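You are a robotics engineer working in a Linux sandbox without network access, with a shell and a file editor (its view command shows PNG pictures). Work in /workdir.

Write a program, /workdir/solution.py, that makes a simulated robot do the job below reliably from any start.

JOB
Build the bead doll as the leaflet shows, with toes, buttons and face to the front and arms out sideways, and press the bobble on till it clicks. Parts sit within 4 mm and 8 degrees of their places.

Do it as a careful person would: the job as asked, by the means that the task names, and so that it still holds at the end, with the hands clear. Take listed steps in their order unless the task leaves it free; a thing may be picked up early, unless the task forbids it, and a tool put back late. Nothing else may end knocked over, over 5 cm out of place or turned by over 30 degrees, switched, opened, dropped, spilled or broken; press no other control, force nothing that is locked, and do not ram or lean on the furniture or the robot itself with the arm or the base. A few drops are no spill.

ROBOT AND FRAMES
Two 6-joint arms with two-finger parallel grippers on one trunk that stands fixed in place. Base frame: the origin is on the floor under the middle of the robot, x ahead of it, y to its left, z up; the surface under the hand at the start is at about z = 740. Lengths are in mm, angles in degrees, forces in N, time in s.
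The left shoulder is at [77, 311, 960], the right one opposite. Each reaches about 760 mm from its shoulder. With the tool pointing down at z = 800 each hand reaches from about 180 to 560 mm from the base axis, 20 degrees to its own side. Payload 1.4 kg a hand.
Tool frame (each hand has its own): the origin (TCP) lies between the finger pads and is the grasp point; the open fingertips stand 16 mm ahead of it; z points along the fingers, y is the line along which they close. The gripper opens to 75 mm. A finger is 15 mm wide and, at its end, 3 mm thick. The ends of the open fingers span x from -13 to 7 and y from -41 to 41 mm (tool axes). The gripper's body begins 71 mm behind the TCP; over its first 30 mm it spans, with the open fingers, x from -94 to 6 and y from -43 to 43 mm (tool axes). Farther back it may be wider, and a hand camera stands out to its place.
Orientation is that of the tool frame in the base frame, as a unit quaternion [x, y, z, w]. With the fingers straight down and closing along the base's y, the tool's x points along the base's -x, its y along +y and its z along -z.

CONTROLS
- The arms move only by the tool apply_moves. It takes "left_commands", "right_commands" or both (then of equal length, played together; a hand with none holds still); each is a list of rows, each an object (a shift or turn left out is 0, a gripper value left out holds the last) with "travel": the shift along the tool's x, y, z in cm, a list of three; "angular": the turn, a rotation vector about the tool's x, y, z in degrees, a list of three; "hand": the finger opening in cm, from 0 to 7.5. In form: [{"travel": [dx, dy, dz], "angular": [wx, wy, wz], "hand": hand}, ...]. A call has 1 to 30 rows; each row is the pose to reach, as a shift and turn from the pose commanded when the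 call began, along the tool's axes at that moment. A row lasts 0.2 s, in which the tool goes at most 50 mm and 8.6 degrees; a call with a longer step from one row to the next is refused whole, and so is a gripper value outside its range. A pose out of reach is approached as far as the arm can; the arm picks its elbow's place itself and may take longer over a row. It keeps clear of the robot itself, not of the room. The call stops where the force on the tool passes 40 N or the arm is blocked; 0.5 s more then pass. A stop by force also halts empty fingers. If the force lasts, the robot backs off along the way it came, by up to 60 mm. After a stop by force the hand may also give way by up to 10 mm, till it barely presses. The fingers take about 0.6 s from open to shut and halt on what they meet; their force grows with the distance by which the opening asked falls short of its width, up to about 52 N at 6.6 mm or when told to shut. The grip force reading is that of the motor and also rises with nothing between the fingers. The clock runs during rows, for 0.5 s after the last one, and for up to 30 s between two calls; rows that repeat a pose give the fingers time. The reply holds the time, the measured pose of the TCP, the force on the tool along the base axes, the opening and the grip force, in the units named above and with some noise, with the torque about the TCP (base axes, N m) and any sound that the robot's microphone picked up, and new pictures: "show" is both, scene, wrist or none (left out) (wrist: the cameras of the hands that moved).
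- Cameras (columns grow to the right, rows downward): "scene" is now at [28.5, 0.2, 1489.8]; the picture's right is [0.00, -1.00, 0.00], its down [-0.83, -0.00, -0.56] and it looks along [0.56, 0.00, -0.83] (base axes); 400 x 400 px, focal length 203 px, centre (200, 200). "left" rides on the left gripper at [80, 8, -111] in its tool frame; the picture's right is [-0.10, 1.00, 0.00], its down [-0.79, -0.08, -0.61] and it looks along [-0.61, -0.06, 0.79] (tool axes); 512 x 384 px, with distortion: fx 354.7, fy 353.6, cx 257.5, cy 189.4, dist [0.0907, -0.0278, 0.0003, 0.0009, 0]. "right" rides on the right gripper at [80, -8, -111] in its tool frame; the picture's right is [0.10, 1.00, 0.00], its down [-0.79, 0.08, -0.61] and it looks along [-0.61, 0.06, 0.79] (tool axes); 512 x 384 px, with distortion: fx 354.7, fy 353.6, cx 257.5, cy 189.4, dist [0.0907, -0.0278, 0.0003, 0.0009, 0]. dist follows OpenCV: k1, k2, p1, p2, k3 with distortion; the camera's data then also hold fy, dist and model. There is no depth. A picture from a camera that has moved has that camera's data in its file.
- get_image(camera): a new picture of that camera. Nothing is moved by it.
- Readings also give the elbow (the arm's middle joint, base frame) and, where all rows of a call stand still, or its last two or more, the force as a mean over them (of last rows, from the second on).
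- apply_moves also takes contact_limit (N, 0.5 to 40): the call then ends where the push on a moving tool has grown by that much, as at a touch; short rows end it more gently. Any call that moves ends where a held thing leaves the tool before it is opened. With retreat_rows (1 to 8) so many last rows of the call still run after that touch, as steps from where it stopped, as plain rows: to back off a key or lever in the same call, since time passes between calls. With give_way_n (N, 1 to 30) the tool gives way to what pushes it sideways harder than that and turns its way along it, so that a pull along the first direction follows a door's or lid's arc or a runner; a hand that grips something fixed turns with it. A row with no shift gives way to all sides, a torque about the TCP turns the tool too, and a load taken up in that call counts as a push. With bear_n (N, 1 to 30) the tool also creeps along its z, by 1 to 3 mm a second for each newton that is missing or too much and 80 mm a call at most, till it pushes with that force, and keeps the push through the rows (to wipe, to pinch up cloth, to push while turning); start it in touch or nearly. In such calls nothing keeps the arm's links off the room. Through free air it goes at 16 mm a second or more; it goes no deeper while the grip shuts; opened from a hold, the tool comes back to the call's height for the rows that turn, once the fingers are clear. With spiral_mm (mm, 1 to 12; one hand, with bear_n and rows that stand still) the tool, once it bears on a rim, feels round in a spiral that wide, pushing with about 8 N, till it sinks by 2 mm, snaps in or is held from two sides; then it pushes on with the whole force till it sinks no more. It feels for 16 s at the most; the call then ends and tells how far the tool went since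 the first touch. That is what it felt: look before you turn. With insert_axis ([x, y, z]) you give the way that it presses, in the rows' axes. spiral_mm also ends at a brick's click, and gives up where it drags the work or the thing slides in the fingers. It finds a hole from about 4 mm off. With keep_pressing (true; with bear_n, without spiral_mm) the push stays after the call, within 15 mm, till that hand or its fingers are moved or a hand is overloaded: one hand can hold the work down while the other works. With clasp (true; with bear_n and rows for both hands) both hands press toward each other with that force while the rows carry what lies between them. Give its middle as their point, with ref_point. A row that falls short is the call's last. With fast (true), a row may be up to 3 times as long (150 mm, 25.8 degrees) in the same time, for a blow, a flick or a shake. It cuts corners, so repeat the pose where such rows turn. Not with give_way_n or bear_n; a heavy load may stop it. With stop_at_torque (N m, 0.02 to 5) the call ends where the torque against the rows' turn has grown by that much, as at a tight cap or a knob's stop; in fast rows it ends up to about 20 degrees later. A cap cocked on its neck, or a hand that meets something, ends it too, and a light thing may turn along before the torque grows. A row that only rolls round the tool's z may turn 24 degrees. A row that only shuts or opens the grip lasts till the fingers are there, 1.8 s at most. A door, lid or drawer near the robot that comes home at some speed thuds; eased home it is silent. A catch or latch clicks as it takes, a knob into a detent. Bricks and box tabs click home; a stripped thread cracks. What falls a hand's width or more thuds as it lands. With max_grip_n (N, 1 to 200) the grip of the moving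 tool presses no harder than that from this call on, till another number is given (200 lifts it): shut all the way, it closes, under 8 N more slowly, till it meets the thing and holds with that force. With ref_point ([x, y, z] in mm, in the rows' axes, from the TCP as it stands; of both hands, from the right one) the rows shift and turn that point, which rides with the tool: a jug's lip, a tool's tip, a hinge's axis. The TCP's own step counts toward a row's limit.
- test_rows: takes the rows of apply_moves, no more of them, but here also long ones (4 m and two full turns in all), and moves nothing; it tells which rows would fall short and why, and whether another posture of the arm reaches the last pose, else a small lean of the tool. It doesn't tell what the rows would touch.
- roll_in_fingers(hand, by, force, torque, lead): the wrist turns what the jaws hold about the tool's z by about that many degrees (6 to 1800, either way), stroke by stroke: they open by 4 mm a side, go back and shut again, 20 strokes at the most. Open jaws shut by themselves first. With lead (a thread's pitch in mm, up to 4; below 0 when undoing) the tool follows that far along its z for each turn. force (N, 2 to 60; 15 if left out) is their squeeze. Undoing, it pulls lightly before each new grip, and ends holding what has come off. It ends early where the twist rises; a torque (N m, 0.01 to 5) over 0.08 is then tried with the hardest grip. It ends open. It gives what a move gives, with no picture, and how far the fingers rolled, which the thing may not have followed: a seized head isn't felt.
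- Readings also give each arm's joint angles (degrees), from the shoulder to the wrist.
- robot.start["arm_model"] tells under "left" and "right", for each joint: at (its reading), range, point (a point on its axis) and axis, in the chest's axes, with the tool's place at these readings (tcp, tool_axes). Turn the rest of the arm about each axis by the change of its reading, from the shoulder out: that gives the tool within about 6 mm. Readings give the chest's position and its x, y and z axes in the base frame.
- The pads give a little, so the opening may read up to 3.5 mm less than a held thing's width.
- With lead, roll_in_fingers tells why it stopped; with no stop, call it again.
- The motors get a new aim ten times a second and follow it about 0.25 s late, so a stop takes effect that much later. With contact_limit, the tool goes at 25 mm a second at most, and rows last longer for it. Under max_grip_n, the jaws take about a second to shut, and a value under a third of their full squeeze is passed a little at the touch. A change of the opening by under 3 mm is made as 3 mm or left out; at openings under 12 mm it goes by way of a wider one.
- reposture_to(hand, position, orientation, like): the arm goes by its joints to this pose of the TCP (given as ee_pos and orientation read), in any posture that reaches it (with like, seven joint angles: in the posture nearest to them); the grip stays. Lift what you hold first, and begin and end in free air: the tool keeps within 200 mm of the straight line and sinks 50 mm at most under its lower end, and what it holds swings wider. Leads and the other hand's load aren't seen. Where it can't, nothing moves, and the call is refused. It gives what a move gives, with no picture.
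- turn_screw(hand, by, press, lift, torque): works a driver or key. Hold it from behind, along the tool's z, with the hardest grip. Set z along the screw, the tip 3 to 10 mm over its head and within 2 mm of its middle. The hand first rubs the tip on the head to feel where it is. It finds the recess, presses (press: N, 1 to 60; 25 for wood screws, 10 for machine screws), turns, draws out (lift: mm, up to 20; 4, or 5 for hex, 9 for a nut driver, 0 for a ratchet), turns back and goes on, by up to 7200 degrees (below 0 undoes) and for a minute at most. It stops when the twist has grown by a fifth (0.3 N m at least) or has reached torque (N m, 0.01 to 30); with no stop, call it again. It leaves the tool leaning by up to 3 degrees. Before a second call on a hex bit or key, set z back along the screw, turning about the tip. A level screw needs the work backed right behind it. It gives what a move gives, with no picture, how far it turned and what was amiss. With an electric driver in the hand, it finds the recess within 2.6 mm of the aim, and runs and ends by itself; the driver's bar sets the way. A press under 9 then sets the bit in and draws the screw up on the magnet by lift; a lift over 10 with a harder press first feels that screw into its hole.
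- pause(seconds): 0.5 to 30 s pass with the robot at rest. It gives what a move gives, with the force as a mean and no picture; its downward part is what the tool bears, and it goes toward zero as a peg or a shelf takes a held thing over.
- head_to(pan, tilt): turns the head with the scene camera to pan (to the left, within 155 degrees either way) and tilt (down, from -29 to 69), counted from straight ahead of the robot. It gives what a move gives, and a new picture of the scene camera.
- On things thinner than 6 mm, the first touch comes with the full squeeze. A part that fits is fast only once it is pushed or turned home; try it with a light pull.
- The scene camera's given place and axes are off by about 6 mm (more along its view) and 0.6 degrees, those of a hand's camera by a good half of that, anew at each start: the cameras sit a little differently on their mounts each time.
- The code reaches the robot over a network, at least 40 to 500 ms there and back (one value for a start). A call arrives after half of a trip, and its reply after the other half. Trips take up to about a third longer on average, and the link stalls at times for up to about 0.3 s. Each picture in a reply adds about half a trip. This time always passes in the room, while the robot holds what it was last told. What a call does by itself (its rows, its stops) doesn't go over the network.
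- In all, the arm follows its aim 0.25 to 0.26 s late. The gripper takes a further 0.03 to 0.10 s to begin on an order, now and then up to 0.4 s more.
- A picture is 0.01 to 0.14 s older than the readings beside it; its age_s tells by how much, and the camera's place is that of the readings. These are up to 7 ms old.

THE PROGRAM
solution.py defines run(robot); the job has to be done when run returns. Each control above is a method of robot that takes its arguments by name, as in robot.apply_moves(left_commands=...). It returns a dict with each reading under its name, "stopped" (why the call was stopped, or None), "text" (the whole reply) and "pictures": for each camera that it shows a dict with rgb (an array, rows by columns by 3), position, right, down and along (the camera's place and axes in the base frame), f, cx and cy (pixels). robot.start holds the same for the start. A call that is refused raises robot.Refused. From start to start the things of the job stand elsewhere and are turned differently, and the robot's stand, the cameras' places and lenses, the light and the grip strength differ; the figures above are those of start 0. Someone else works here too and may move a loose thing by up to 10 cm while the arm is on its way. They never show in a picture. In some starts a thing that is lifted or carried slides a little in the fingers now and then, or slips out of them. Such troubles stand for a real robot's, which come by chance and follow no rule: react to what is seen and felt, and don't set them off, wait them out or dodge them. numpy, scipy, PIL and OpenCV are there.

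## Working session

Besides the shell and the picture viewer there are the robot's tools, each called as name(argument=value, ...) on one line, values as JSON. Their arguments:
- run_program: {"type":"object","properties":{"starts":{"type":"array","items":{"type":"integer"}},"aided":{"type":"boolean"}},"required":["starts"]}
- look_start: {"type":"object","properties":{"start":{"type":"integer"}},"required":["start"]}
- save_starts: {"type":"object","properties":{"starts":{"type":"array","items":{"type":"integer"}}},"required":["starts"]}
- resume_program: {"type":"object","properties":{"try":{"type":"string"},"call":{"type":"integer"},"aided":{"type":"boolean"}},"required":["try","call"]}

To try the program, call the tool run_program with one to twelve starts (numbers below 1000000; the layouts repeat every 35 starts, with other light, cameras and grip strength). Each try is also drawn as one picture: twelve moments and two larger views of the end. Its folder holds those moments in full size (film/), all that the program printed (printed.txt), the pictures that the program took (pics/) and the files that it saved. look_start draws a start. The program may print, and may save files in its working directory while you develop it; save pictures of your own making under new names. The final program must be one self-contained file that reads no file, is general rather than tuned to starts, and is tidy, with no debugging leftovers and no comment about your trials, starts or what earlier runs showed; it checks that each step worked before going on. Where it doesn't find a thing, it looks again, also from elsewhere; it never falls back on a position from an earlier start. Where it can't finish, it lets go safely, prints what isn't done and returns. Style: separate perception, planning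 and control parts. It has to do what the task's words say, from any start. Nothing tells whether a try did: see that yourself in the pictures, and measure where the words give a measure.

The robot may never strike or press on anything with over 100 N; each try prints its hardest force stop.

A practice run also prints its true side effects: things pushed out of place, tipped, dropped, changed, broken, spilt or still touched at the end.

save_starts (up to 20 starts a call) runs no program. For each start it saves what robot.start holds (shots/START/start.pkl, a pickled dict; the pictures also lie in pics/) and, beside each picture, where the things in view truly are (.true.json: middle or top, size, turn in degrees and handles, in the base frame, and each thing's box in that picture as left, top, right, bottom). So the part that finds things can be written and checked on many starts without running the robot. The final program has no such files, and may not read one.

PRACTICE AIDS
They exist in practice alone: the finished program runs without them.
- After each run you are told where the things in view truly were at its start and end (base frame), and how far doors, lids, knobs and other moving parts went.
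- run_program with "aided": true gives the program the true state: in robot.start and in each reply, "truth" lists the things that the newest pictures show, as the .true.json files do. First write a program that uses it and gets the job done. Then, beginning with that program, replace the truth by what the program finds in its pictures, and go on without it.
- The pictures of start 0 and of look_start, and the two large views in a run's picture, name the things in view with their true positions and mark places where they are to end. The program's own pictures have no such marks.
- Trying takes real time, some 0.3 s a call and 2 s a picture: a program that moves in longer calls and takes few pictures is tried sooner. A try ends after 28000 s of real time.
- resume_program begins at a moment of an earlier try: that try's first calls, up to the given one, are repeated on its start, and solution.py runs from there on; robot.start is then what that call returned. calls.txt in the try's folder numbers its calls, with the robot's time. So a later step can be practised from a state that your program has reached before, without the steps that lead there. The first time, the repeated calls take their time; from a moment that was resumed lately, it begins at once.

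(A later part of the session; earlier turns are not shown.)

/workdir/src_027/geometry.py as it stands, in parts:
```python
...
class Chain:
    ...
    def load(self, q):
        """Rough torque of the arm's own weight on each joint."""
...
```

```bash
cd /workdir; cat src/job.py
```

```text
from hands import *
# ---- begin
# ======================================================================================
# The job
# ======================================================================================
class Builder:
    GRIP_FORCE, FULL_GRIP, PRESS_FORCE = 30.0, 200.0, 27.0
    MOST_MOVES, MOST_TROUBLES, MOST_SEARCHES = 160, 12, 3

    def __init__(self, robot):
        self.hands = Hands(robot)
        self.scene, self.world, self.arms = self.hands.scene, self.hands.world, self.hands.arms
        self.doll = self.attempt = None
        self.exits, self.searches = {}, 0

    def note(self, *words):
        pass

    # ---------------------------------------------------------------- looking
    def survey(self):
        sightings = self.hands.first_survey()
        self.scene.calibrate(sightings)
        self.scene.take_stock(sightings)
        if self.scene.wanted():
            self.scene.take_stock(sightings, self.scene.wanted())
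        self.hands.sync()
        if self.scene.wanted():
            self.search([], everywhere=True)
        if not self.world.of_kind("plinth"):
            raise Trouble("the plinth was not found")
        self.doll = Doll(self.world)

    def search(self, spots, everywhere):
        """Look for the missing parts round some spots, and then, if asked, all over the table."""
        self.note("search", None, self.scene.wanted(), spots)
        grid = [np.array([x, y, TABLE + 20]) for x in (270, 430, 590) for y in (-200, -40, 120, 280, 420)] * everywhere
        grid.sort(key=lambda spot: np.linalg.norm(spot - (spots or [(430, 100, TABLE)])[0]))
        sightings = []
        for spot, near in [(spot, near) for spot in spots for near in (220.0, 300.0)] + [(spot, 260.0) for spot in grid]:
            for _ in range(2):
                across = spot - sightings[-1].camera[:3, 3] if sightings else None
                sighting = self.hands.view(spot[None], near=near, across=across)
                sightings = sightings[-5:] + [sighting] * bool(sighting)
            wanted = self.scene.wanted()
            haunts = {kind: self.doll.haunts(kind) for kind in wanted} if self.doll else {}
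            for body in self.scene.take_stock(sightings, wanted, haunts):
                self.note("found", body)
                if self.doll:
                    self.doll.adopt(body)
            self.hands.sync()
            if not self.scene.wanted():
                return

    def find(self, body, everywhere=True):
        """Look for a part that is not where it was."""
        body.misses, body.mounted, before = max(body.misses, 1), False, body.place
        self.search([apply(before, middle_of(body.kind)[None])[0]], everywhere)
        if body is not self.doll.plinth:
            self.doll.adopt(body)
        elif body.misses or np.linalg.norm(body.place[:2, 3] - before[:2, 3]) < 1e-3:
            body.mounted = True
        else:
            self.doll.follow_plinth(before)

    def examine(self, body):
        """Look at a part from new sides until it is sure where it stands and which way it faces."""
        body.examined, around = True, turn(Z, np.arange(0.0, 360.0, 30.0))[:, :, 0]
        for views in range(4):
            if body.misses > 1 or (body.faced and body.confirmed and (views or not body.fallen)):
                return
            middle = apply(body.place, middle_of(body.kind)[None])
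            offsets = np.reshape(body.seen_from, (-1, 3)) - middle
            known = (np.exp(3 * unit(offsets) @ around.T) / np.linalg.norm(offsets, axis=1)[:, None] ** 2).sum(0)
            self.hands.view(middle, facing=around[known.argmin()])

    def inspect(self, bodies):
        """Look at some of the doll's parts from its front, or at an arm from its side. Return those not seen."""
        unseen, facing = set(bodies), self.doll.front
        if [body.kind for body in bodies] == ["arm"]:
            facing = facing + 2 * bodies[0].place[:3, 0]
            self.world.loosen(bodies, spread_of(0, 0, 0, 2.5))
        for angle in (0, 50, -50) if bodies else ():
            targets = np.array([apply(body.place, middle_of(body.kind)[None])[0] for body in unseen])
            sighting = self.hands.view(targets, facing=turn(Z, angle) @ facing, near=150.0 + np.ptp(targets[:, 2]))
            unseen = {body for body in unseen if not (sighting and body in sighting.fits and body.faced)}
            if not unseen:
                break
        self.note("checked", list(bodies), unseen)
        return unseen

    def review(self):
        """Look the whole doll over."""
        for kinds in (("shoe", "bodice"), ("head", "wig", "hat", "bobble")):
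            self.inspect([part for part in self.doll.parts if part.kind in kinds])
        for arm in self.world.of_kind("arm"):
            self.inspect([arm])

    def check_load(self, body, slip=1.0):
        """See where a carried part now sits in the fingers."""
        self.feel_load(body)
        self.doll.carried(body, slip)
        sighting = self.hands.look(body.holder)
        for wider in (1.0, 2.5):
            if body not in sighting.fits and body.misses:
                self.world.loosen([body], spread_of(2.5, 2.5, 6, 6) * wider ** 2, self.hands.tool(body.holder) @ pose(PAD))
                self.scene.take_in([sighting])
        return sighting

    def feel_load(self, body):
        if self.arms[body.holder].opening < max(1.2, 0.4 * body.width - 2):
            self.doll.dropped(body)
            raise Trouble(f"the {body.kind} has slipped out of the fingers")

    # ---------------------------------------------------------------- taking a part
    def fetch(self, body, grasp):
        """Close a hand on a part, where it stands or where the other hand holds it."""
        hands, side, arm = self.hands, grasp.side, self.arms[grasp.side]

        def target(distance=0.0):
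            hands.sync()
            return shifted(self.world.pose_of(body) @ grasp.grip, out * distance)

        def recheck(last_chance=False):
            seen.append(body in hands.look(side).fits)
            if last_chance and not (any(seen) or body.mounted or body.holder or body.misses):
                hands.view(apply(body.place, middle_of(body.kind)[None]), opposite(side))
                hands.park(opposite(side))
            step = step_between(planned, target())
            if (body.misses and not body.holder) or np.linalg.norm(step[:3]) > 12 or np.linalg.norm(step[3:]) > 14:
                raise Trouble(f"the {body.kind} is not as it was")

        planned, seen = self.world.pose_of(body) @ grasp.grip, []
        self.attempt, body.misses = (body, side, planned), 0
        if body.holder:
            out, clear = -planned[:3, 2], Relay.STAND_OFF - HOVER
            arm.set_fingers(min(OPEN, grasp.width + Relay.SLACK))
            hands.go_to(side, target(Relay.STAND_OFF))
        else:
            hands.park(opposite(side))
            out, clear = hands.way_out(side, body, planned, grasp.width)
            if hands.draw_near(side, target(clear + HOVER)):
                recheck()
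            arm.set_fingers(hands.widest(side, [target(), target(clear / 2)], grasp.width, [body]))
            hands.go_to(side, target(clear + HOVER))
        self.exits[side] = target(clear + HOVER)
        for distance in (min(clear + 4, 24) if body.holder else clear + 4, 0):
            recheck(last_chance=not distance)
            hands.glide(side, target(distance), PAD, across=1.5)
        hands.settle(side, target(), PAD, 1.0, 1.0, 1.5)
        recheck()
        hands.settle(side, target(), PAD, 0.8, 0.8, 1.2)
        self.note("before closing", body)
        opening = arm.opening
        arm.set_fingers(0, self.GRIP_FORCE)
        hands.sync()
        if not -4.5 < arm.opening - grasp.width < 2.5:
            arm.set_fingers(opening)
            self.world.loosen([body], spread_of(3, 0.5, 2, 8))
            raise Trouble(f"the fingers did not close round the {body.kind}")
        del self.exits[side]
        body.lay = body.lay if body.holder else body.place[:3, :3]
        self.doll.grasped(body, side, apply(grasp.grip, PAD[None])[0], grasp.width)
        self.check_load(body, 0.3)
        self.note("closed", body)

    def lift(self, body):
        """Take a held part straight up off the table or off its peg."""
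        hands, side, stop = self.hands, body.holder, self.doll.departure(body)
        body.aloft, above = not stop.peg, shifted(hands.tool(side), Z * stop.rise)
        if stop.peg and stop.peg[0].kind == "rest":
            self.ease_off(body, stop.peg[0])
        hands.glide(side, above, body.place[:3, 3], across=1.0 if stop.peg else 3.0)
        body.aloft = True
        self.check_load(body)
        self.note("lifted", body)

    def ease_off(self, body, rest):
        """Raise an arm a little on its post. If it binds there and takes the light rest along, put both back."""
        hands, side, tool = self.hands, body.holder, self.hands.tool(body.holder)
        relative = inverse(rest.place) @ self.world.pose_of(body)
        hands.glide(side, shifted(tool, 8 * Z), body.place[:3, 3], stride=5.0)
        self.world.loosen([rest], spread_of(1.5, 2.0, 3.0, 2.0))
        hands.look(side)
        raised = (rest.place @ relative)[2, 3] - TABLE - relative[2, 3]
        self.note("eased", rest, raised)
        self.doll.landed(rest, pose(TABLE * Z))
        if raised > 3.5 or rest.misses:
            hands.glide(side, tool, body.place[:3, 3], stride=5.0)
            self.world.loosen([rest], spread_of(2.0, 0, 0, 3.0))
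            self.release(body, rest, upright(relative[:3, 3], yaw_of(relative)))
            raise Trouble("the arm binds on its post")

    def hand_over(self, body, move):
        hands, giver = self.hands, body.holder
        self.attempt = body, giver, move.place @ move.grasp.grip
        hands.park(opposite(giver))
        hands.go_to(giver, move.place @ inverse(body.place))
        self.check_load(body)
        self.fetch(body, move.taker)
        self.exits[giver] = hands.tool(giver) @ pose(-Z * Relay.STAND_OFF)
        self.arms[giver].set_fingers(min(OPEN, move.grasp.width + Relay.SLACK))
        self.back_out(giver)
        hands.park(giver)
        self.check_load(body)
        self.note("handed over", body)

    # ---------------------------------------------------------------- leaving a part
    def deliver(self, body, move):
        """Bring a held part to a stop, and let it go there."""
        hands, side = self.hands, body.holder
        support, tip = move.stop.peg or (None, 0.0)
        relative = inverse(support.place) @ move.place if support else move.place
        mouth = MOUTHS.get(body.kind, 0.0)

        def tool_at(height):
            seat = support.place @ relative @ pose(Z * height) if support else shifted(relative, Z * height)
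            return seat @ inverse(body.place)

        def hole():
            return apply(body.place, mouth * Z[None])[0]

        self.attempt, self.arms[side].heard = (body, side, tool_at(0)), ""
        if body.aloft:
            hands.park(opposite(side))
            hands.go_to(side, tool_at(move.stop.rise))
            self.check_load(body)
            self.note("hover", body)
            if support:
                self.thread(body, support, tip - mouth, tool_at, hole)
        body.aloft = False
        try:
            hands.glide(side, tool_at(move.drop + 2.5), hole())
            self.check_load(body, 0.5)
            hands.settle(side, tool_at(move.drop + (1.8 if support else 1.0)), hole(), 1.0, 1.6 if support else 1.0, 1.2)
        except Trouble:
            self.note("held up", body)
            if not body.holder or not (support and self.doll.departure(body).shares_peg(move.stop)):
                raise
        self.note("lowered", body)
        if body.kind == "bobble" and support:
            self.press(body)
        self.release(body, support, relative)

    def thread(self, body, support, tip, tool_at, hole):
        """Put a part's hole over the tip of a peg, with the free hand's camera watching from the side."""
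        hands, side = self.hands, body.holder

        def watch():
            sightings = [self.check_load(body, 0.4)] + [hands.look(opposite(side)) for _ in range(bool(watched))]
            return any(part in sighting.fits for sighting in sightings for part in self.doll.parts)

        hands.glide(side, tool_at(tip + 8), hole(), stride=15.0, across=1.5)
        point = apply(tool_at(tip), hole()[None])[0]
        sight = point - self.world.arms[side].camera()[:3, 3]
        watched = hands.view(point + np.outer([-12, 0, 12], Z), opposite(side), across=sight)
        if self.doll.plinth.misses > 1 and not (watched and support in watched.fits):
            raise Trouble("the plinth is not where it was")
        body.aloft = False
        for attempt in range(6):
            hands.settle(side, tool_at(tip + 3.5), hole(), 1.0, 1.5, 1.2)
            if not watch():
                self.doll.plinth.misses += 2
                raise Trouble("the plinth is not where it was")
            hands.settle(side, tool_at(tip + 2), hole(), 0.7, 1.5, 1.0)
            self.note("aligned", body)
            threaded = tool_at(max(tip - 9, 2.5))
            try:
                hands.glide(side, threaded, hole(), stride=4.0)
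            except Trouble:
                self.feel_load(body)
                self.note("wiggle", body)
                self.arms[side].wiggle(hands.posture(side, threaded), 1.5 + 0.3 * attempt)
            if watched:
                self.doll.carried(body, 0.5)
                hands.look(opposite(side))
            else:
                self.check_load(body, 0.5)
            offset = (inverse(tool_at(tip) @ body.place) @ self.world.pose_of(body))[:3, 3]
            self.note("entered", body, offset)
            if offset[2] < -4.5 and np.hypot(*offset[:2]) < 4:
                return hands.park(opposite(side))
            self.doll.rocked()
            hands.glide(side, shifted(hands.tool(side), Z * (4 - offset[2])), hole(), across=2.0)
        raise Trouble(f"the {body.kind} does not go onto its peg")

    def press(self, body):
        """Push the bobble home."""
        arm = self.arms[body.holder]
        if "snap" not in arm.heard:
            arm.set_fingers(0, self.FULL_GRIP)
            arm.press(body.place[:3, 3], self.PRESS_FORCE, "snap")
            self.hands.sync()
        self.doll.clicked = "snap" in arm.heard
        self.note("pressed", body, arm.heard)

    def release(self, body, support, relative):
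        hands, side, arm = self.hands, body.holder, self.arms[body.holder]
        tool = hands.tool(side)
        out, clear = hands.way_out(side, body, tool, body.width)
        self.exits[side] = shifted(tool, out * (clear + HOVER))
        opening = hands.widest(side, [tool, shifted(tool, out * clear / 2)], body.width)
        self.doll.released(body, support, relative)
        arm.set_fingers(opening, self.GRIP_FORCE)
        self.back_out(side)
        arm.set_fingers(hands.widest(side, [hands.tool(side)], arm.opening, most=25.0))
        seen = body in hands.look(side).fits
        self.note("released", body)
        if not support:
            body.misses, body.examined, body.seen_from = body.misses + (not seen), False, body.seen_from[-2:]
        elif (not seen or body.kind in ("arm", "head", "wig", "bobble")) and self.inspect([body]) and body.misses:
            self.find(body)

    def back_out(self, side):
        """Draw an empty hand away from the parts, along the way that it came or that was chosen for it."""
        hands, goal = self.hands, self.exits.pop(side)
        tool = hands.tool(side)
        way = goal[:3, 3] - tool[:3, 3]
        length = np.linalg.norm(way)
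        if length > HOVER:
            hands.glide(side, shifted(tool, way * (length - HOVER + 3) / length), PAD, across=1.5)
        hands.glide(side, shifted(tool, way), PAD, stride=25.0, across=3.0)

    # ---------------------------------------------------------------- the steps
    def set_aside(self, body):
        """Put a part down at a free place on the table."""
        for _ in range(2 - bool(body.holder)):
            if body.holder and not body.aloft:
                self.lift(body)
            move = self.doll.plan_aside(body, self.hands.parking)
            self.note("plan", body, move)
            if move is None:
                raise Trouble(f"there is no way to put the {body.kind} aside")
            if body.holder:
                self.deliver(body, move)
            else:
                self.fetch(body, move.grasp)

    def advance(self, bodies):
        """Make the next move with one of the parts of a step."""
        body = bodies[0]
        if not body.holder and not body.mounted:
            if body.misses:
                return self.find(body)
            if not body.examined:
                return self.examine(body)
            if self.doll.burden(body):
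                return self.set_aside(self.doll.burden(body))
            if body.kind == "arm" and body.seat is None and len(bodies) == 2 and not (bodies[1].mounted or bodies[1].misses):
                return self.doll.allot(bodies, self.hands.parking)
        body.corrections += body.mounted
        move = self.doll.plan(body, self.hands.parking)
        self.note("plan", body, move)
        if body.holder and not body.aloft and not (move and move.stop and self.doll.departure(body).shares_peg(move.stop)):
            self.lift(body)
        elif move and not body.holder:
            self.fetch(body, move.grasp)
        elif move:
            (self.hand_over if move.taker else self.deliver)(body, move)
        elif not body.mounted:
            self.attempt, body.examined = (body, None, np.eye(4)), False
            obstacle = body if body.holder else self.doll.neighbour(body)
            if obstacle:
                self.set_aside(obstacle)
            raise Trouble(f"no way was found to move the {body.kind}")

    def recover(self):
        """After trouble: get the empty hands clear, and note what was lost."""
        self.hands.sync()
        for side in list(self.exits):
            self.back_out(side)
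        for body in filter(None, map(self.world.held_by, SIDES)):
            self.feel_load(body)

    def tend_strays(self, kind):
        """Deal with what is in the way of the next step: a wrong part in a hand, or things that have been moved."""
        held = [body for body in self.world.bodies if body.holder]
        if held and held[0].kind != kind:
            self.set_aside(held[0])
        elif self.doll.plinth.misses > 1 and (not held or held[0].aloft):
            self.find(self.doll.plinth)
            self.doll.plinth.misses = 0
        elif not held:
            for body in self.world.bodies:
                if body.misses > 1 and not body.mounted and body.kind != kind and not body.sought:
                    body.sought = True
                    self.find(body, everywhere=False)

    def build(self):
        """Work until every part sits in its place, or until trying again is of no use."""
        approved = None
        for _ in range(self.MOST_MOVES):
            try:
                self.recover()
                self.tend_strays(self.doll.next_kind()[0])
                kind, bodies = self.doll.next_kind()
                self.note("next", None, kind)
                if kind in ("bobble", None) and approved != [kind]:
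                    approved = [kind]
                    self.review()
                elif kind is None:
                    return
                elif bodies and not (bodies[0].misses and not bodies[0].holder and not bodies[0].mounted):
                    self.advance(bodies)
                elif self.searches == self.MOST_SEARCHES:
                    return print(f"The {kind} cannot be found.")
                else:
                    self.find(bodies[0]) if bodies else self.search([], everywhere=True)
                    self.searches = (self.searches + 1) * (kind in self.scene.wanted())
            except Trouble as trouble:
                self.note("trouble", None, trouble)
                if self.attempt:
                    body, *grasp = self.attempt
                    body.troubles.append(grasp)
                    if len(body.troubles) > self.MOST_TROUBLES:
                        return print(f"Giving up: {trouble}.")

    def finish(self):
        """Put down what is still held, and take both hands out of the way."""
        for side in SIDES:
            for action in (self.recover, lambda: self.world.held_by(side) and self.set_aside(self.world.held_by(side)),
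                           lambda: self.hands.park(side)):
                try:
                    action()
                except Trouble as trouble:
                    print(f"While tidying up: {trouble}.")


def run(robot):
    builder = Builder(robot)
    try:
        builder.survey()
        builder.build()
    except Trouble as trouble:
        print(f"Stopped: {trouble}.")
    builder.finish()
    undone = builder.doll.undone() if builder.doll else list(STEP_OF)
    print(f"Not done: {', '.join(undone)}." if undone else "The doll is built and the bobble has clicked.")
```

```bash
cd /workdir/w; export OMP_NUM_THREADS=1 OPENBLAS_NUM_THREADS=1; (python fake.py 4 5 11 13 15 > f1.txt 2>&1 &) ; python fake.py 17 18 19 21 22 > f2.txt 2>&1; sleep 20; cat f1.txt f2.txt
```

```text
4 t81 looks 232 shoe:R* skir:Ll bodi:R* arm:L=Rl(9) arm:Rl !a pose is out of the right arm's reach arm:L []
5 t55 looks 216 skir:Rl arm:L=Rl(9) arm:Rl arm:L []
11 t74 looks 225 skir:Ll bodi:L* arm:L=Rl(8) arm:Rl arm:L []
13 t81 looks 241 shoe:R* skir:Ll bodi:R* arm:L=Rl(9) arm:Rl arm:L wig:L* []
15 t85 looks 232 skir:Rl bodi:R* arm:L=Rl(8) arm:Rl arm:L wig:L* []
17 t105 looks 252 shoe:NONE stoc:L* !no way was found to move the shoe shoe:NONE skir:Ll* !no way was found to move the shoe shoe:L* skir:Ll bodi:R* arm:R=Ll(9) arm:Ll arm:R []
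18 t72 looks 224 skir:Ll bodi:R* arm:L=Rl(8) arm:Rl arm:L []
Giving up: no way was found to move the stocking.
19 t103 looks 59 stocking:NONE bodi:R* !no way was found to move the stocking stocking:NONE !no way was found to move the stocking stocking:NONE !no way was found to move the stocking stocking:NONE !no way was found to move the stocking ['stocking', 'skirt', 'flounce', 'sash', 'bodice', 'arm', 'ruff', 'head', 'wig', 'hat', 'bobble']
21 t62 looks 215 skir:Ll arm:L=Rl(8) arm:Rl arm:L []
22 t65 looks 216 skir:Ll arm:L=Rl(8) arm:Rl arm:L []
```

```bash
cd /workdir; cat src/doll.py src/hands.py; cat w/lg.sh; cat w/build.py
```

```text
from planning import *
# ---- begin
# ======================================================================================
# Planning, part 3: where the parts belong, and where they may be put down on the way
# ======================================================================================
# The leaflet's steps: the part, the part whose peg it goes on, its place there, and the height of the peg's tip.
Step = namedtuple("Step", "kind support sideways height tip")
STEPS = [Step("shoe", "plinth", 15, 16.0, 85), Step("stocking", "plinth", 15, 31.0, 85),
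         Step("skirt", "plinth", 0, 66.7, 85), Step("flounce", "skirt", 0, 40.2, 175),
         Step("sash", "skirt", 0, 55.2, 175), Step("bodice", "skirt", 0, 64.2, 175),
         Step("arm", "bodice", 27, 19.8, 34.1), Step("ruff", "skirt", 0, 100.0, 175),
         Step("head", "skirt", 0, 107.5, 175), Step("wig", "skirt", 0, 113.2, 175),
         Step("hat", "skirt", 0, 146.8, 175), Step("bobble", "skirt", 0, 164.5, 175)]
STEP_OF = {step.kind: step for step in STEPS}
# How far up in a hollow part its hole begins.
MOUTHS = {"wig": 26.0}
HOVER = 22.0


class Doll:
    def __init__(self, world):
        self.world, self.clicked = world, False
        self.plinth = world.of_kind("plinth")[0]
        if self.plinth.place[0, 1] < 0:
            world.spin(self.plinth, 180.0, 2.0)
        self.plinth.mounted = True
        self.table_top = ConvexHull([body.place[:2, 3] for body in world.bodies] + [(300, 0), (400, -50), (400, 100)]).equations

    @property
    def parts(self):
        return [self.plinth] + [body for body in self.world.bodies if body.mounted and body is not self.plinth]

    @property
    def front(self):
        return -self.plinth.place[:3, 1]

    def seats(self, kind):
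        """The places for a kind of part, each as a stop."""
        step = STEP_OF[kind]
        support = self.world.of_kind(step.support)[0]
        to_front = wrap(yaw_of(self.plinth.place) - yaw_of(support.place))
        free_fall = 0 if KINDS[kind].period or kind == "bobble" else 60
        return [Stop(support.place @ upright((sign * step.sideways, 0, step.height), to_front + 180.0 * (kind == "arm" and sign < 0)),
                     step.tip - step.height + HOVER, drop=free_fall, peg=(support, step.tip - step.height))
                for sign in ((-1, 1) if step.sideways else (0,))]

    def misfit(self, body):
        """How far a part is from the nearest of its seats: sideways, upwards and in yaw."""
        offset = min((inverse(seat.place) @ self.world.pose_of(body) for seat in self.seats(body.kind)),
                     key=lambda offset: np.linalg.norm(offset[:2, 3]))
        period = KINDS[body.kind].period
        yaw = (yaw_of(offset) + body.front + period / 2) % period - period / 2 if period else 0.0
        return np.hypot(*offset[:2, 3]), offset[2, 3], yaw

    def sits(self, body, height=4.0, angle=8.0):
        if not body.mounted or (body.kind == "bobble" and not self.clicked):
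            return False
        _, above, yaw = self.misfit(body)
        return abs(above) < height and abs(yaw) < angle

    def next_kind(self):
        """The first kind in the leaflet's order that wants work. A part is set right more readily before it is covered."""
        for step, following in zip(STEPS, [*STEPS[1:], None]):
            covered = following and any(body.mounted for body in self.world.of_kind(following.kind))
            bodies = self.world.of_kind(step.kind)
            wanting = [body for body in bodies if not body.mounted
                       or (body.corrections < 4 and not self.sits(body, *((3.6, 6.5) if covered else (2.8, 4.0))))]
            if wanting or len(bodies) < KINDS[step.kind].count:
                return step.kind, sorted(wanting, key=lambda body: (not body.holder, not body.mounted, body.misses, -body.urgency))
        return None, []

    def undone(self):
        return [step.kind for step in STEPS if sum(map(self.sits, self.world.of_kind(step.kind))) < KINDS[step.kind].count]

    def goals(self, body):
        """The seats that no other part has taken, for each way round that the part may sit."""
        taken = [other.place[:2, 3] for other in self.world.of_kind(body.kind) if other.mounted and other is not body]
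        turns = (0.0, 180.0) if KINDS[body.kind].period == 180 else (0.0,)
        return [Stop(seat.place @ upright((0, 0, 0), angle - body.front), seat.rise, drop=seat.drop, peg=seat.peg)
                for seat in self.seats(body.kind) if all(np.linalg.norm(seat.place[:2, 3] - at) > 10 for at in taken)
                for angle in turns]

    def haunts(self, kind):
        """Poses on the doll's pegs in which a part that was let go over them may have come to rest."""
        if not any(body.mounted for body in self.world.of_kind(STEP_OF[kind].support if kind in STEP_OF else None)):
            return []
        yaws = np.arange(0.0, 360.0, 30.0) if kind in SHAPED else [0.0]
        return [seat.place @ upright((0, 0, height), yaw) for seat in self.seats(kind)
                for height in np.arange(0, seat.peg[1], 7.0) for yaw in (yaws if height < 10 else [0.0])]

    def departure(self, body):
        """A part's present pose as a stop, with the height it must be lifted to come off a peg."""
        place = self.world.pose_of(body)
        pegs = [(self.plinth, (0,) if body.kind == "skirt" else (-15, 15), 85)]
        for kind, sideways, tip in (("rest", (-26, 26), 65), ("bodice", (-27, 27), 34.1), ("skirt", (0,), 175)):
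            pegs += [(support, sideways, tip) for support in self.world.of_kind(kind) if support is not body]
        for support, sideways, tip in pegs:
            x, y, z = (inverse(self.world.pose_of(support)) @ place)[:3, 3]
            threaded = 5 < z < tip - MOUTHS.get(body.kind, 0) - 3 and tilt_of(place) < 25
            if threaded and np.hypot(np.abs(x - np.array(sideways)).min(), y) < 4.5:
                return Stop(place, tip - z + HOVER, peg=(support, tip - z))
        return Stop(place)

    def adopt(self, body):
        """A part that was found anew belongs to the doll if it is on one of the pegs that are meant for it."""
        if body.kind in STEP_OF and any(support.mounted for support in self.world.of_kind(STEP_OF[body.kind].support)):
            body.mounted = any(self.departure(body).shares_peg(seat) for seat in self.seats(body.kind))

    def follow_plinth(self, before):
        """The plinth was found at a new place, and what stands on it has gone along."""
        self.plinth.mounted, off = True, wrap(yaw_of(before) - yaw_of(self.plinth.place))
        self.world.spin(self.plinth, *((180.0 * (abs(off) > 90), 2.0) if self.plinth.faced else (off, 10.0)))
        self.plinth.faced = True
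        for body in self.parts[1:]:
            body.place, body.misses = self.plinth.place @ inverse(before) @ body.place, 0
        self.world.loosen(self.parts, spread_of(2, 0.02, 0.02, 5))

    def grasped(self, body, side, centre, width):
        """The fingers have closed on a part, and have pushed that point of it to their middle."""
        body.aloft = bool(body.holder)
        if body.holder:
            self.world.transfer(body, None)
        spread = spread_of(1.0, 0.5, 4.0, 8.0) if body.fallen and not body.aloft else spread_of(0.4, 0.3, 0.6, 3.5)
        self.world.loosen([body], spread, pose(apply(body.place, centre[None])[0]))
        self.world.transfer(body, side)
        self.world.loosen([body], np.diag([0, 3.0, 0, 1.0, 0, 1.0]) ** 2, self.world.arms[side].tool() @ pose(PAD))
        self.world.constrain(lambda place: apply(place, centre[None])[0, 1:2], [body], [0.3])
        body.mounted, body.width = False, width

    def carried(self, body, slip):
        """A held part may have slid between the pads."""
        spread = np.diag([1.0, 0.1, 1.0, 0.3, 1.5, 0.5]) ** 2 * slip ** 2
        self.world.loosen([body], spread, self.world.arms[body.holder].tool() @ pose(PAD))

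    def dropped(self, body):
        self.world.put(body, upright((*self.world.pose_of(body)[:2, 3], TABLE)), spread_of(1, 1, 1, 1))
        body.misses = 3

    def released(self, body, support, relative):
        """A part has been let go, and has sunk to its place on a peg or on the table."""
        world = self.world
        world.transfer(body, None)
        body.fallen, body.mounted = bool(tilt_of(body.place) > 25), bool(support and support.mounted)
        world.loosen([body], spread_of(2.0, 30.0, 2.0, 2.5))
        if support:
            self.rocked()
            relative = relative @ pose(axes=turn(Y, 3.5 * (body.kind == "arm")))
            world.constrain(lambda own, base: step_between(base @ relative, own)[:5], [body, support], [0.5, 0.5, 1.5, 1.0, 1.2])
        else:
            self.landed(body, relative)
            world.loosen([body], spread_of(4, 0, 0, 8) * body.fallen)

    def landed(self, body, like):
        """A part rests on the table, as high and as tilted as this pose."""
        self.world.constrain(lambda own: np.r_[own[2, 3] - like[2, 3], (own[2, :3] - like[2, :3])[:2] * 57],
                             [body], [2, 8, 8] if body.fallen else [0.15, 0.15, 0.15])

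    def rocked(self):
        """Work on the doll may have shifted it, leant its spindle, and turned its beads."""
        self.world.loosen(self.parts, spread_of(0.8, 0.02, 0.02, 0.3))
        upper = [part for part in self.parts if part.kind not in ("plinth", "shoe", "stocking")]
        if upper:
            self.world.loosen(upper, spread_of(0.3, 0.1, 0.5, 0.5), self.world.of_kind("skirt")[0].place)
        for part in self.parts[1:]:
            self.world.loosen([part], spread_of(0.15, 0.05, 0.2, 1.0), part.place)
            part.votes *= 0.3

    def spots(self, body, count=5):
        """Free places on the table, spread over where the hands reach well."""
        grid = np.stack(np.meshgrid(np.arange(230.0, 600.0, 15.0), np.arange(-260.0, 400.0, 15.0)), -1).reshape(-1, 2)
        grid = grid[(grid @ self.table_top[:, :2].T + self.table_top[:, 2]).max(1) < -5]
        others = [apply(other.place, skin_points(other.kind))[:, :2] for other in self.world.bodies
                  if other is not body and not other.holder]
        room = cKDTree(np.vstack(others)).query(grid)[0] - np.linalg.norm(skin_points(body.kind)[:, :2], axis=1).max()
        room = np.minimum(room, np.linalg.norm(grid - self.plinth.place[:2, 3], axis=1) - 100)
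        merit, spots = np.where(room > 8, np.minimum(room, 40) - np.abs(grid[:, 0] - 370) / 12, -np.inf), []
        while len(spots) < count and np.isfinite(merit.max()):
            spots.append(grid[merit.argmax()])
            merit[np.linalg.norm(grid - spots[-1], axis=1) < 85] = -np.inf
        return spots

    def lay_bys(self, body):
        """Stops on the table where a part can be left and gripped anew. An arm cannot stand, and is laid down."""
        if body.kind == "arm":
            lying = pose(axes=body.lay if body.holder else body.place[:3, :3]) @ pose(-middle_of("arm"))
            ways = [(shifted(lying, Z * (1 - apply(lying, skin_points("arm"))[:, 2].min())), 3.0)] * body.fallen
            ways += [(shifted(way, Z), 2.0) for way in attitudes("arm")[1:3]]
        else:
            ways = [(np.eye(4), 0.0)] + [(way, 2.0) for way in attitudes(body.kind)[1:] if 70 < tilt_of(way) < 110] * body.fallen
        return [Stop(upright((*spot, TABLE), yaw) @ way, cost=cost) for spot in self.spots(body) for way, cost in ways
                for yaw in (np.arange(0.0, 360.0, 30.0) if KINDS[body.kind].period or cost else [0.0])]

    def burden(self, body):
        """A fallen part that lies on this one, if there is any."""
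        cloud = apply(body.place, skin_points(body.kind))
        for other in self.world.bodies:
            if other.fallen and other is not body and not (other.holder or other.misses or body.mounted):
                points = apply(other.place, skin_points(other.kind))
                if points[:, 2].mean() > cloud[:, 2].mean() and cKDTree(cloud[:, :2]).query(points[:, :2])[0].min() < 3:
                    return other

    def neighbour(self, body):
        """The nearest loose part that may be in the fingers' way, if there is any."""
        loose = [(np.linalg.norm(other.place[:2, 3] - body.place[:2, 3]), other.slot.start, other) for other in self.world.bodies
                 if other is not body and other.kind in STEP_OF and not (other.mounted or other.misses or other.holder)
                 and (other.fallen or other.kind != "arm")]
        return min(loose)[2] if loose and min(loose)[0] < 110 else None

    def plan_aside(self, body, parking):
        """The move that puts a part down at a free place."""
        stops = [stop for stop in self.lay_bys(body)
                 if body.holder or np.linalg.norm(stop.place[:2, 3] - body.place[:2, 3]) > 60]
        return Journey(self.world, body, None if body.holder else self.departure(body), stops, parking).solve() if stops else None

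    def allot(self, bodies, parking):
        """Give each of two parts the seat that makes their moves cheapest; the harder one is to go first."""
        moves = [[self.best_move(body, [goal], parking) for goal in self.goals(body)] for body in bodies]
        costs = np.array([[move.cost if move else 100.0 for move in row] for row in moves])
        crossed = int(costs[0, 1] + costs[1, 0] < costs[0, 0] + costs[1, 1])
        for number, body in enumerate(bodies):
            body.seat = number ^ crossed
            body.urgency = costs[number, body.seat] % 100

    def best_move(self, body, goals, parking):
        """The first move to one of some goals: directly if that is easy, else by lay-bys or from hand to hand."""
        journey = Journey(self.world, body, None if body.holder else self.departure(body), goals, parking)
        moves = [journey.solve()]
        if (not moves[0] or moves[0].cost > Journey.LEG + 2) and body.kind != "arm":
            journey.add(self.lay_bys(body))
            moves.append(journey.solve())
        if not moves[-1] or moves[-1].cost > 2 * Journey.LEG + 2:
            moves.append(Relay(journey).solve())
        if not any(moves) and body.kind == "arm":
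            journey.add(self.lay_bys(body))
            moves.append(journey.solve())
        return min(filter(None, moves), key=lambda move: move.cost, default=None)

    def plan(self, body, parking):
        """The next move of a part towards its seat. One that is on its peg already is turned or lowered there."""
        here, goals = self.departure(body), self.goals(body)
        own = [Stop(goal.place, 0.0, drop=goal.drop, peg=goal.peg) for goal in goals if here.shares_peg(goal)]
        if own:
            journey = Journey(self.world, body, None if body.holder else Stop(here.place, 0.0), own, parking)
            if KINDS[body.kind].period == 360:
                journey.add([Stop(own[0].place @ upright((0, 0, 0), yaw), 0.0, peg=own[0].peg) for yaw in range(30, 360, 30)])
            move = journey.solve()
            if move or not body.holder:
                return move
        allotted = body.seat is not None and len(goals) == 2 and self.best_move(body, [goals[body.seat]], parking)
        return allotted or self.best_move(body, goals, parking)
from doll import *
from scene import *
from control import *
# ---- begin
# ======================================================================================
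# Control, part 2: both hands and their cameras, in the room as the filter knows it
# ======================================================================================
# Poses of the tool as x, y, z, heading and pitch: out of the way, and for pictures of the whole table.
PARKING = {"left": (230, 470, 1030, 20, 10), "right": (230, -470, 1030, -20, 10)}
SURVEY = {"left": [(270, 400, 985, -80, -15), (420, 400, 985, -80, 0), (420, 80, 985, -80, 15), (370, 0, 985, -40, 15),
                   (420, 240, 985, 0, 15), (420, 160, 985, 40, 15), (420, 0, 1040, 80, -30), (420, 160, 1040, 100, -30),
                   (320, 240, 1040, 120, -30)],
          "right": [(420, -320, 985, 80, 15), (420, -80, 985, 80, 15), (270, 80, 985, 60, 15), (270, -160, 985, 20, 0),
                    (370, -160, 985, -20, 15)]}


class Hands:
    def __init__(self, robot):
        self.scene = Scene(robot.start)
        self.world = self.scene.world
        self.arms = {side: Arm(robot, side) for side in SIDES}
        self.parking = {side: self.fixed_posture(side, PARKING[side]) for side in SIDES}

    def fixed_posture(self, side, values):
        return self.arms[side].chain.solve(pose(values[:3], tool_axes(*values[3:])))[0]

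    def stance(self):
        return {side: (arm.q, arm.opening) for side, arm in self.arms.items()}

    def sync(self):
        for side, (q, opening) in self.stance().items():
            self.world.move_arm(side, q, opening)

    def tool(self, side):
        self.sync()
        return self.world.arms[side].tool()

    def posture(self, side, tool):
        self.sync()
        q, room = self.world.arms[side].posture(tool[None])
        if room[0] < 0:
            raise Trouble(f"a pose is out of the {side} arm's reach")
        return q[0]

    def look(self, side):
        sighting = self.scene.sighting(side, self.arms[side].picture(), self.stance())
        self.scene.take_in([sighting])
        return sighting

    def first_survey(self):
        """Pictures of the whole table from well above it, before anything is known of it."""
        shots = []
        for side in SIDES:
            self.arms[side].follow([self.parking[side]], opening=OPEN)
        for side, arm in self.arms.items():
            for values in SURVEY[side]:
                arm.follow([self.fixed_posture(side, values)])
                shots.append((side, arm.picture(), self.stance()))
                self.scene.learn_light(*shots[-1][:2])
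            arm.follow([self.parking[side]])
        return [self.scene.sighting(*shot) for shot in shots]

    def travel(self, side, goal):
        """Go to a posture through free air, high up if that can be done, and say whether a way was found."""
        self.sync()
        arm, load, space = self.arms[side], self.world.held_by(side), Space(self.world, side)
        for narrow, height, rounds in ((0.0, 210.0, 150), (0.0, 0.0, 400), (200.0, 0.0, 1200)):
            way = Route(space, [arm.q, goal], arm.opening, load, narrow, height).solve(rounds)
            if way is not None:
                arm.follow(way, 25.0 if load else 40.0)
                self.sync()
                return True
        return False

    def go_to(self, side, tool):
        if not self.travel(side, self.posture(side, tool)):
            raise Trouble(f"there is no free way for the {side} arm")

    def draw_near(self, side, tool):
        """Go to a free place some way above a pose, and say whether there is one."""
        self.sync()
        back = unit(np.cross(Z, tool[:3, 1]))
        q, room = self.world.arms[side].posture(shifted(tool, np.array([85 * Z + 20 * back, 65 * Z + 55 * back])))
        free = (room > 3) & (Space(self.world, side).gaps(q, OPEN)[0] > 14)
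        return free.any() and self.travel(side, q[free.argmax()])

    def park(self, side):
        arm = self.arms[side]
        if np.abs(arm.q - self.parking[side]).max() > 5 and not self.travel(side, self.parking[side]):
            raise Trouble(f"the {side} arm cannot get out of the way")
        if arm.opening < OPEN - 5 and not self.world.held_by(side):
            arm.set_fingers(OPEN)

    def view(self, targets, side=None, **wishes):
        """Take a picture of some points from the best place that a given hand, or either free hand, gets to."""
        self.sync()
        options = []
        for option in [side] if side else [option for option in SIDES if not self.world.held_by(option)]:
            other_posture = self.arms[opposite(option)].q if side else self.parking[opposite(option)]
            options += viewpoints(self.world, option, other_posture, targets, **wishes)
        for _, option, goal in sorted(options, key=lambda entry: entry[0]):
            if not side:
                self.park(opposite(option))
            if self.travel(option, goal):
                if self.arms[option].opening < OPEN - 5:
                    self.arms[option].set_fingers(OPEN)
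                return self.look(option)

    def settle(self, side, tool, point, across, upward, angle):
        """Bring the tool to a pose, judged by a point that rides with it."""
        worst = self.arms[side].settle(self.posture(side, tool), point, across, upward, angle)
        self.sync()
        return worst

    def glide(self, side, tool, point, stride=12.0, across=1.0):
        """Go to a pose in short steps that keep a point on a straight line."""
        arm, start = self.arms[side], self.tool(side)
        ends = apply(np.array([start, tool]), point[None])[:, 0]
        swing = rotation_vector(tool[:3, :3] @ start[:3, :3].T)
        count = int(max(np.linalg.norm(ends[1] - ends[0]) / stride, np.linalg.norm(swing) / (0.7 * stride))) + 1
        for share in np.arange(1, count + 1) / count:
            middle = ends[0] + share * (ends[1] - ends[0])
            goal = self.posture(side, pose(middle, rotation(share * swing) @ start[:3, :3]) @ pose(-point))
            arm.step(goal, point, across / 2, 2.0, across / 2)
            if arm.settle(goal, point, across, 3.0, 1.2 * across, tries=3) > 1.7 and arm.settle(goal, point, 2 * across, 4.5, 2.4 * across, tries=2) > 1.1:
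                raise Trouble(f"the {side} hand is held up")
        self.sync()

    def widest(self, side, tools, width, without=(), most=9.0):
        """The opening round a width that leaves the fingers as much room outside as inside, at all these poses."""
        space, postures = Space(self.world, side, without), np.array([self.posture(side, tool) for tool in tools])
        for margin in np.arange(most, 2.0, -1.0):
            if space.gaps(postures, min(OPEN, width + 2 * margin), reach=10.0)[0].min() > 0.6 * margin:
                break
        return float(np.clip(width + 2 * margin, 12.5, OPEN))

    def way_out(self, side, body, tool, width):
        """The direction in which open fingers best leave a part, and after how far they are clear of it."""
        self.sync()
        space, cloud = Space(self.world, side, [body]), cKDTree(apply(self.world.pose_of(body), skin_points(body.kind)))
        distances, options = np.arange(3.0, 100.0, 4.0), []
        for out, handicap in ((Z, 0), (unit(np.cross(Z, tool[:3, 1])), 14), (-tool[:3, 2], 10)):
            tools = shifted(tool, distances[:, None] * out)
            shut, opened = ((cloud.query(apply(tools, hand[:, :3]), distance_upper_bound=45)[0] - hand[:, 3]).min(1)
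                            for hand in (hand_balls(side, 0), hand_balls(side, width + 9)))
            clear = distances[shut < 0].max(initial=0) + 2
            used = distances < clear + HOVER
            q, room = self.world.arms[side].posture(tools[used])
            gap = min(np.min(space.gaps(q, width + 4, reach=10.0)), opened[used].min(), room.min(), 3.0)
            options.append((clear + handicap - 20 * gap, out, clear))
        return min(options, key=lambda option: option[0])[1:]
#!/bin/bash
# usage: lg.sh run pattern
grep -v ' look \|^ ' /workdir/runs/$1/log.txt | grep -E "${2:-.}" | sed 's/ | w[0-9][^|]*//; s/ | plinth[^|]*//; s/  */ /g; s/\[ /[/g; s/\. / /g; s/\.\]/]/g; s/ ]/]/g' | cut -c1-${3:-170}
import re,ast,sys
HEAD='''"""Builds the bead doll of the leaflet with two arms.

Perception  The parts are fitted as known shapes to the pictures of the hands' cameras. One Kalman filter
            holds the poses of all parts together with the errors of both arms.
Planning    Grips, lay-bys, hand-overs and free ways are searched on that estimate.
Control     The soft joints are led by their friction, and every step is checked by sight, feel or sound.

Lengths are in mm and angles in degrees.
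"""
import heapq
from collections import namedtuple
from functools import cached_property, lru_cache

import cv2
import numpy as np
from scipy.spatial import ConvexHull, cKDTree
from scipy.spatial.distance import cdist
from scipy.spatial.transform import Rotation
'''
parts=[open(f'/workdir/src/{n}.py').read().split('# ---- begin\n')[1].strip('\n') for n in 'geometry shapes vision world scene planning doll control hands job'.split()]
s=HEAD+'\n\n'+'\n\n\n'.join(parts)+'\n'
s=s.replace('    def note(self, *words):\n        pass\n\n','')
s=re.sub(r' *[^\n]*# DEV\n\n?','',s)
s=re.sub(r'\n *self\.note\([^\n]*','',s)
ast.parse(s); open(sys.argv[1] if len(sys.argv)>1 else '/workdir/solution.py','w').write(s); print(s.count('\n'),'lines',sum(len(l)>120 for l in s.split('\n')),'long')
```

```bash
cd /workdir; export OMP_NUM_THREADS=1 OPENBLAS_NUM_THREADS=1; ls runs/028_start19 runs/028_start19/pics | head -70; cat runs/028_start19/log.txt | cut -c1-220; python - <<'E'
import json,glob
for f in glob.glob('/workdir/shots/19/pics/*scene*true.json'):
    d=json.load(open(f))
    for t in (d if isinstance(d,list) else d.get('things',d)): print({k:t[k] for k in t if k in('name','centre','yaw','tilt','middle')})
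E
```

```text
runs/028_start19:
calls.txt
film
film.png
log.txt
moves.txt
pics
printed.txt
solution.py
state_38_shoe.pkl
twitch.txt

runs/028_start19/pics:
000_left.json
000_left.png
000_right.json
000_right.png
000_scene.json
000_scene.png
007_left.json
007_left.png
010_left.json
010_left.png
012_left.json
012_left.png
015_left.json
015_left.png
017_left.json
017_left.png
020_left.json
020_left.png
022_left.json
022_left.png
025_left.json
025_left.png
027_left.json
027_left.png
031_right.json
031_right.png
034_right.json
034_right.png
036_right.json
036_right.png
039_right.json
039_right.png
041_right.json
041_right.png
046_left.json
046_left.png
049_left.json
049_left.png
[0] cpus 2 2
[34] search  {'stocking': 1} []
[36]    look left skir.81 hat.81 wig.86 bodi.63 plin.86 flou.82 shoe.64 shoe.77 ruff.61 head.70 rest.57 arm.73 
[38]    look left wig.89 plin.77 flou.92 rest.77 arm.79 arm.70 
[38] found stocking est [ 434.3 -275.5  775.4] y-145.7 t171.9 | true [ 436. -287.  740.] y42 t0
[38] ===== shoe cpu 30 wall 170 pics 16 mem 283
[38] END cpu 30 wall 170 pics 16
{'name': 'doll plinth', 'centre': [463.0, 26.0, 783.0], 'yaw': -54.0, 'tilt': 0}
{'name': 'doll shoe', 'centre': [380.0, -197.0, 747.0], 'yaw': 178.0, 'tilt': 0}
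{'name': 'striped doll stocking', 'centre': [436.0, -287.0, 758.0], 'yaw': 42.0, 'tilt': 0}
{'name': 'doll shoe', 'centre': [334.0, 66.0, 747.0], 'yaw': 155.0, 'tilt': 0}
{'name': 'striped doll stocking', 'centre': [340.0, 285.0, 758.0], 'yaw': 121.0, 'tilt': 0}
{'name': 'doll skirt', 'centre': [298.0, 161.0, 827.0], 'yaw': -14.0, 'tilt': 0}
{'name': 'doll flounce', 'centre': [566.0, -86.0, 747.0], 'yaw': -51.0, 'tilt': 0}
{'name': 'doll sash', 'centre': [405.0, 311.0, 744.0], 'yaw': 167.0, 'tilt': 0}
{'name': 'doll bodice', 'centre': [447.0, -194.0, 758.0], 'yaw': 109.0, 'tilt': 0}
{'name': 'doll arm', 'centre': [558.0, 112.0, 780.0], 'yaw': -39.0, 'tilt': 2}
{'name': 'doll arm', 'centre': [505.0, 154.0, 780.0], 'yaw': 141.0, 'tilt': 1}
{'name': 'doll ruff', 'centre': [239.0, 25.0, 744.0], 'yaw': 174.0, 'tilt': 0}
{'name': 'doll head', 'centre': [347.0, -87.0, 756.0], 'yaw': -97.0, 'tilt': 0}
{'name': 'doll wig', 'centre': [399.0, 177.0, 757.0], 'yaw': 78.0, 'tilt': 0}
{'name': 'doll hat', 'centre': [563.0, -181.0, 748.0], 'yaw': 136.0, 'tilt': 0}
{'name': 'hat bobble', 'centre': [329.0, -12.0, 749.0], 'yaw': -66.0, 'tilt': 0}
```

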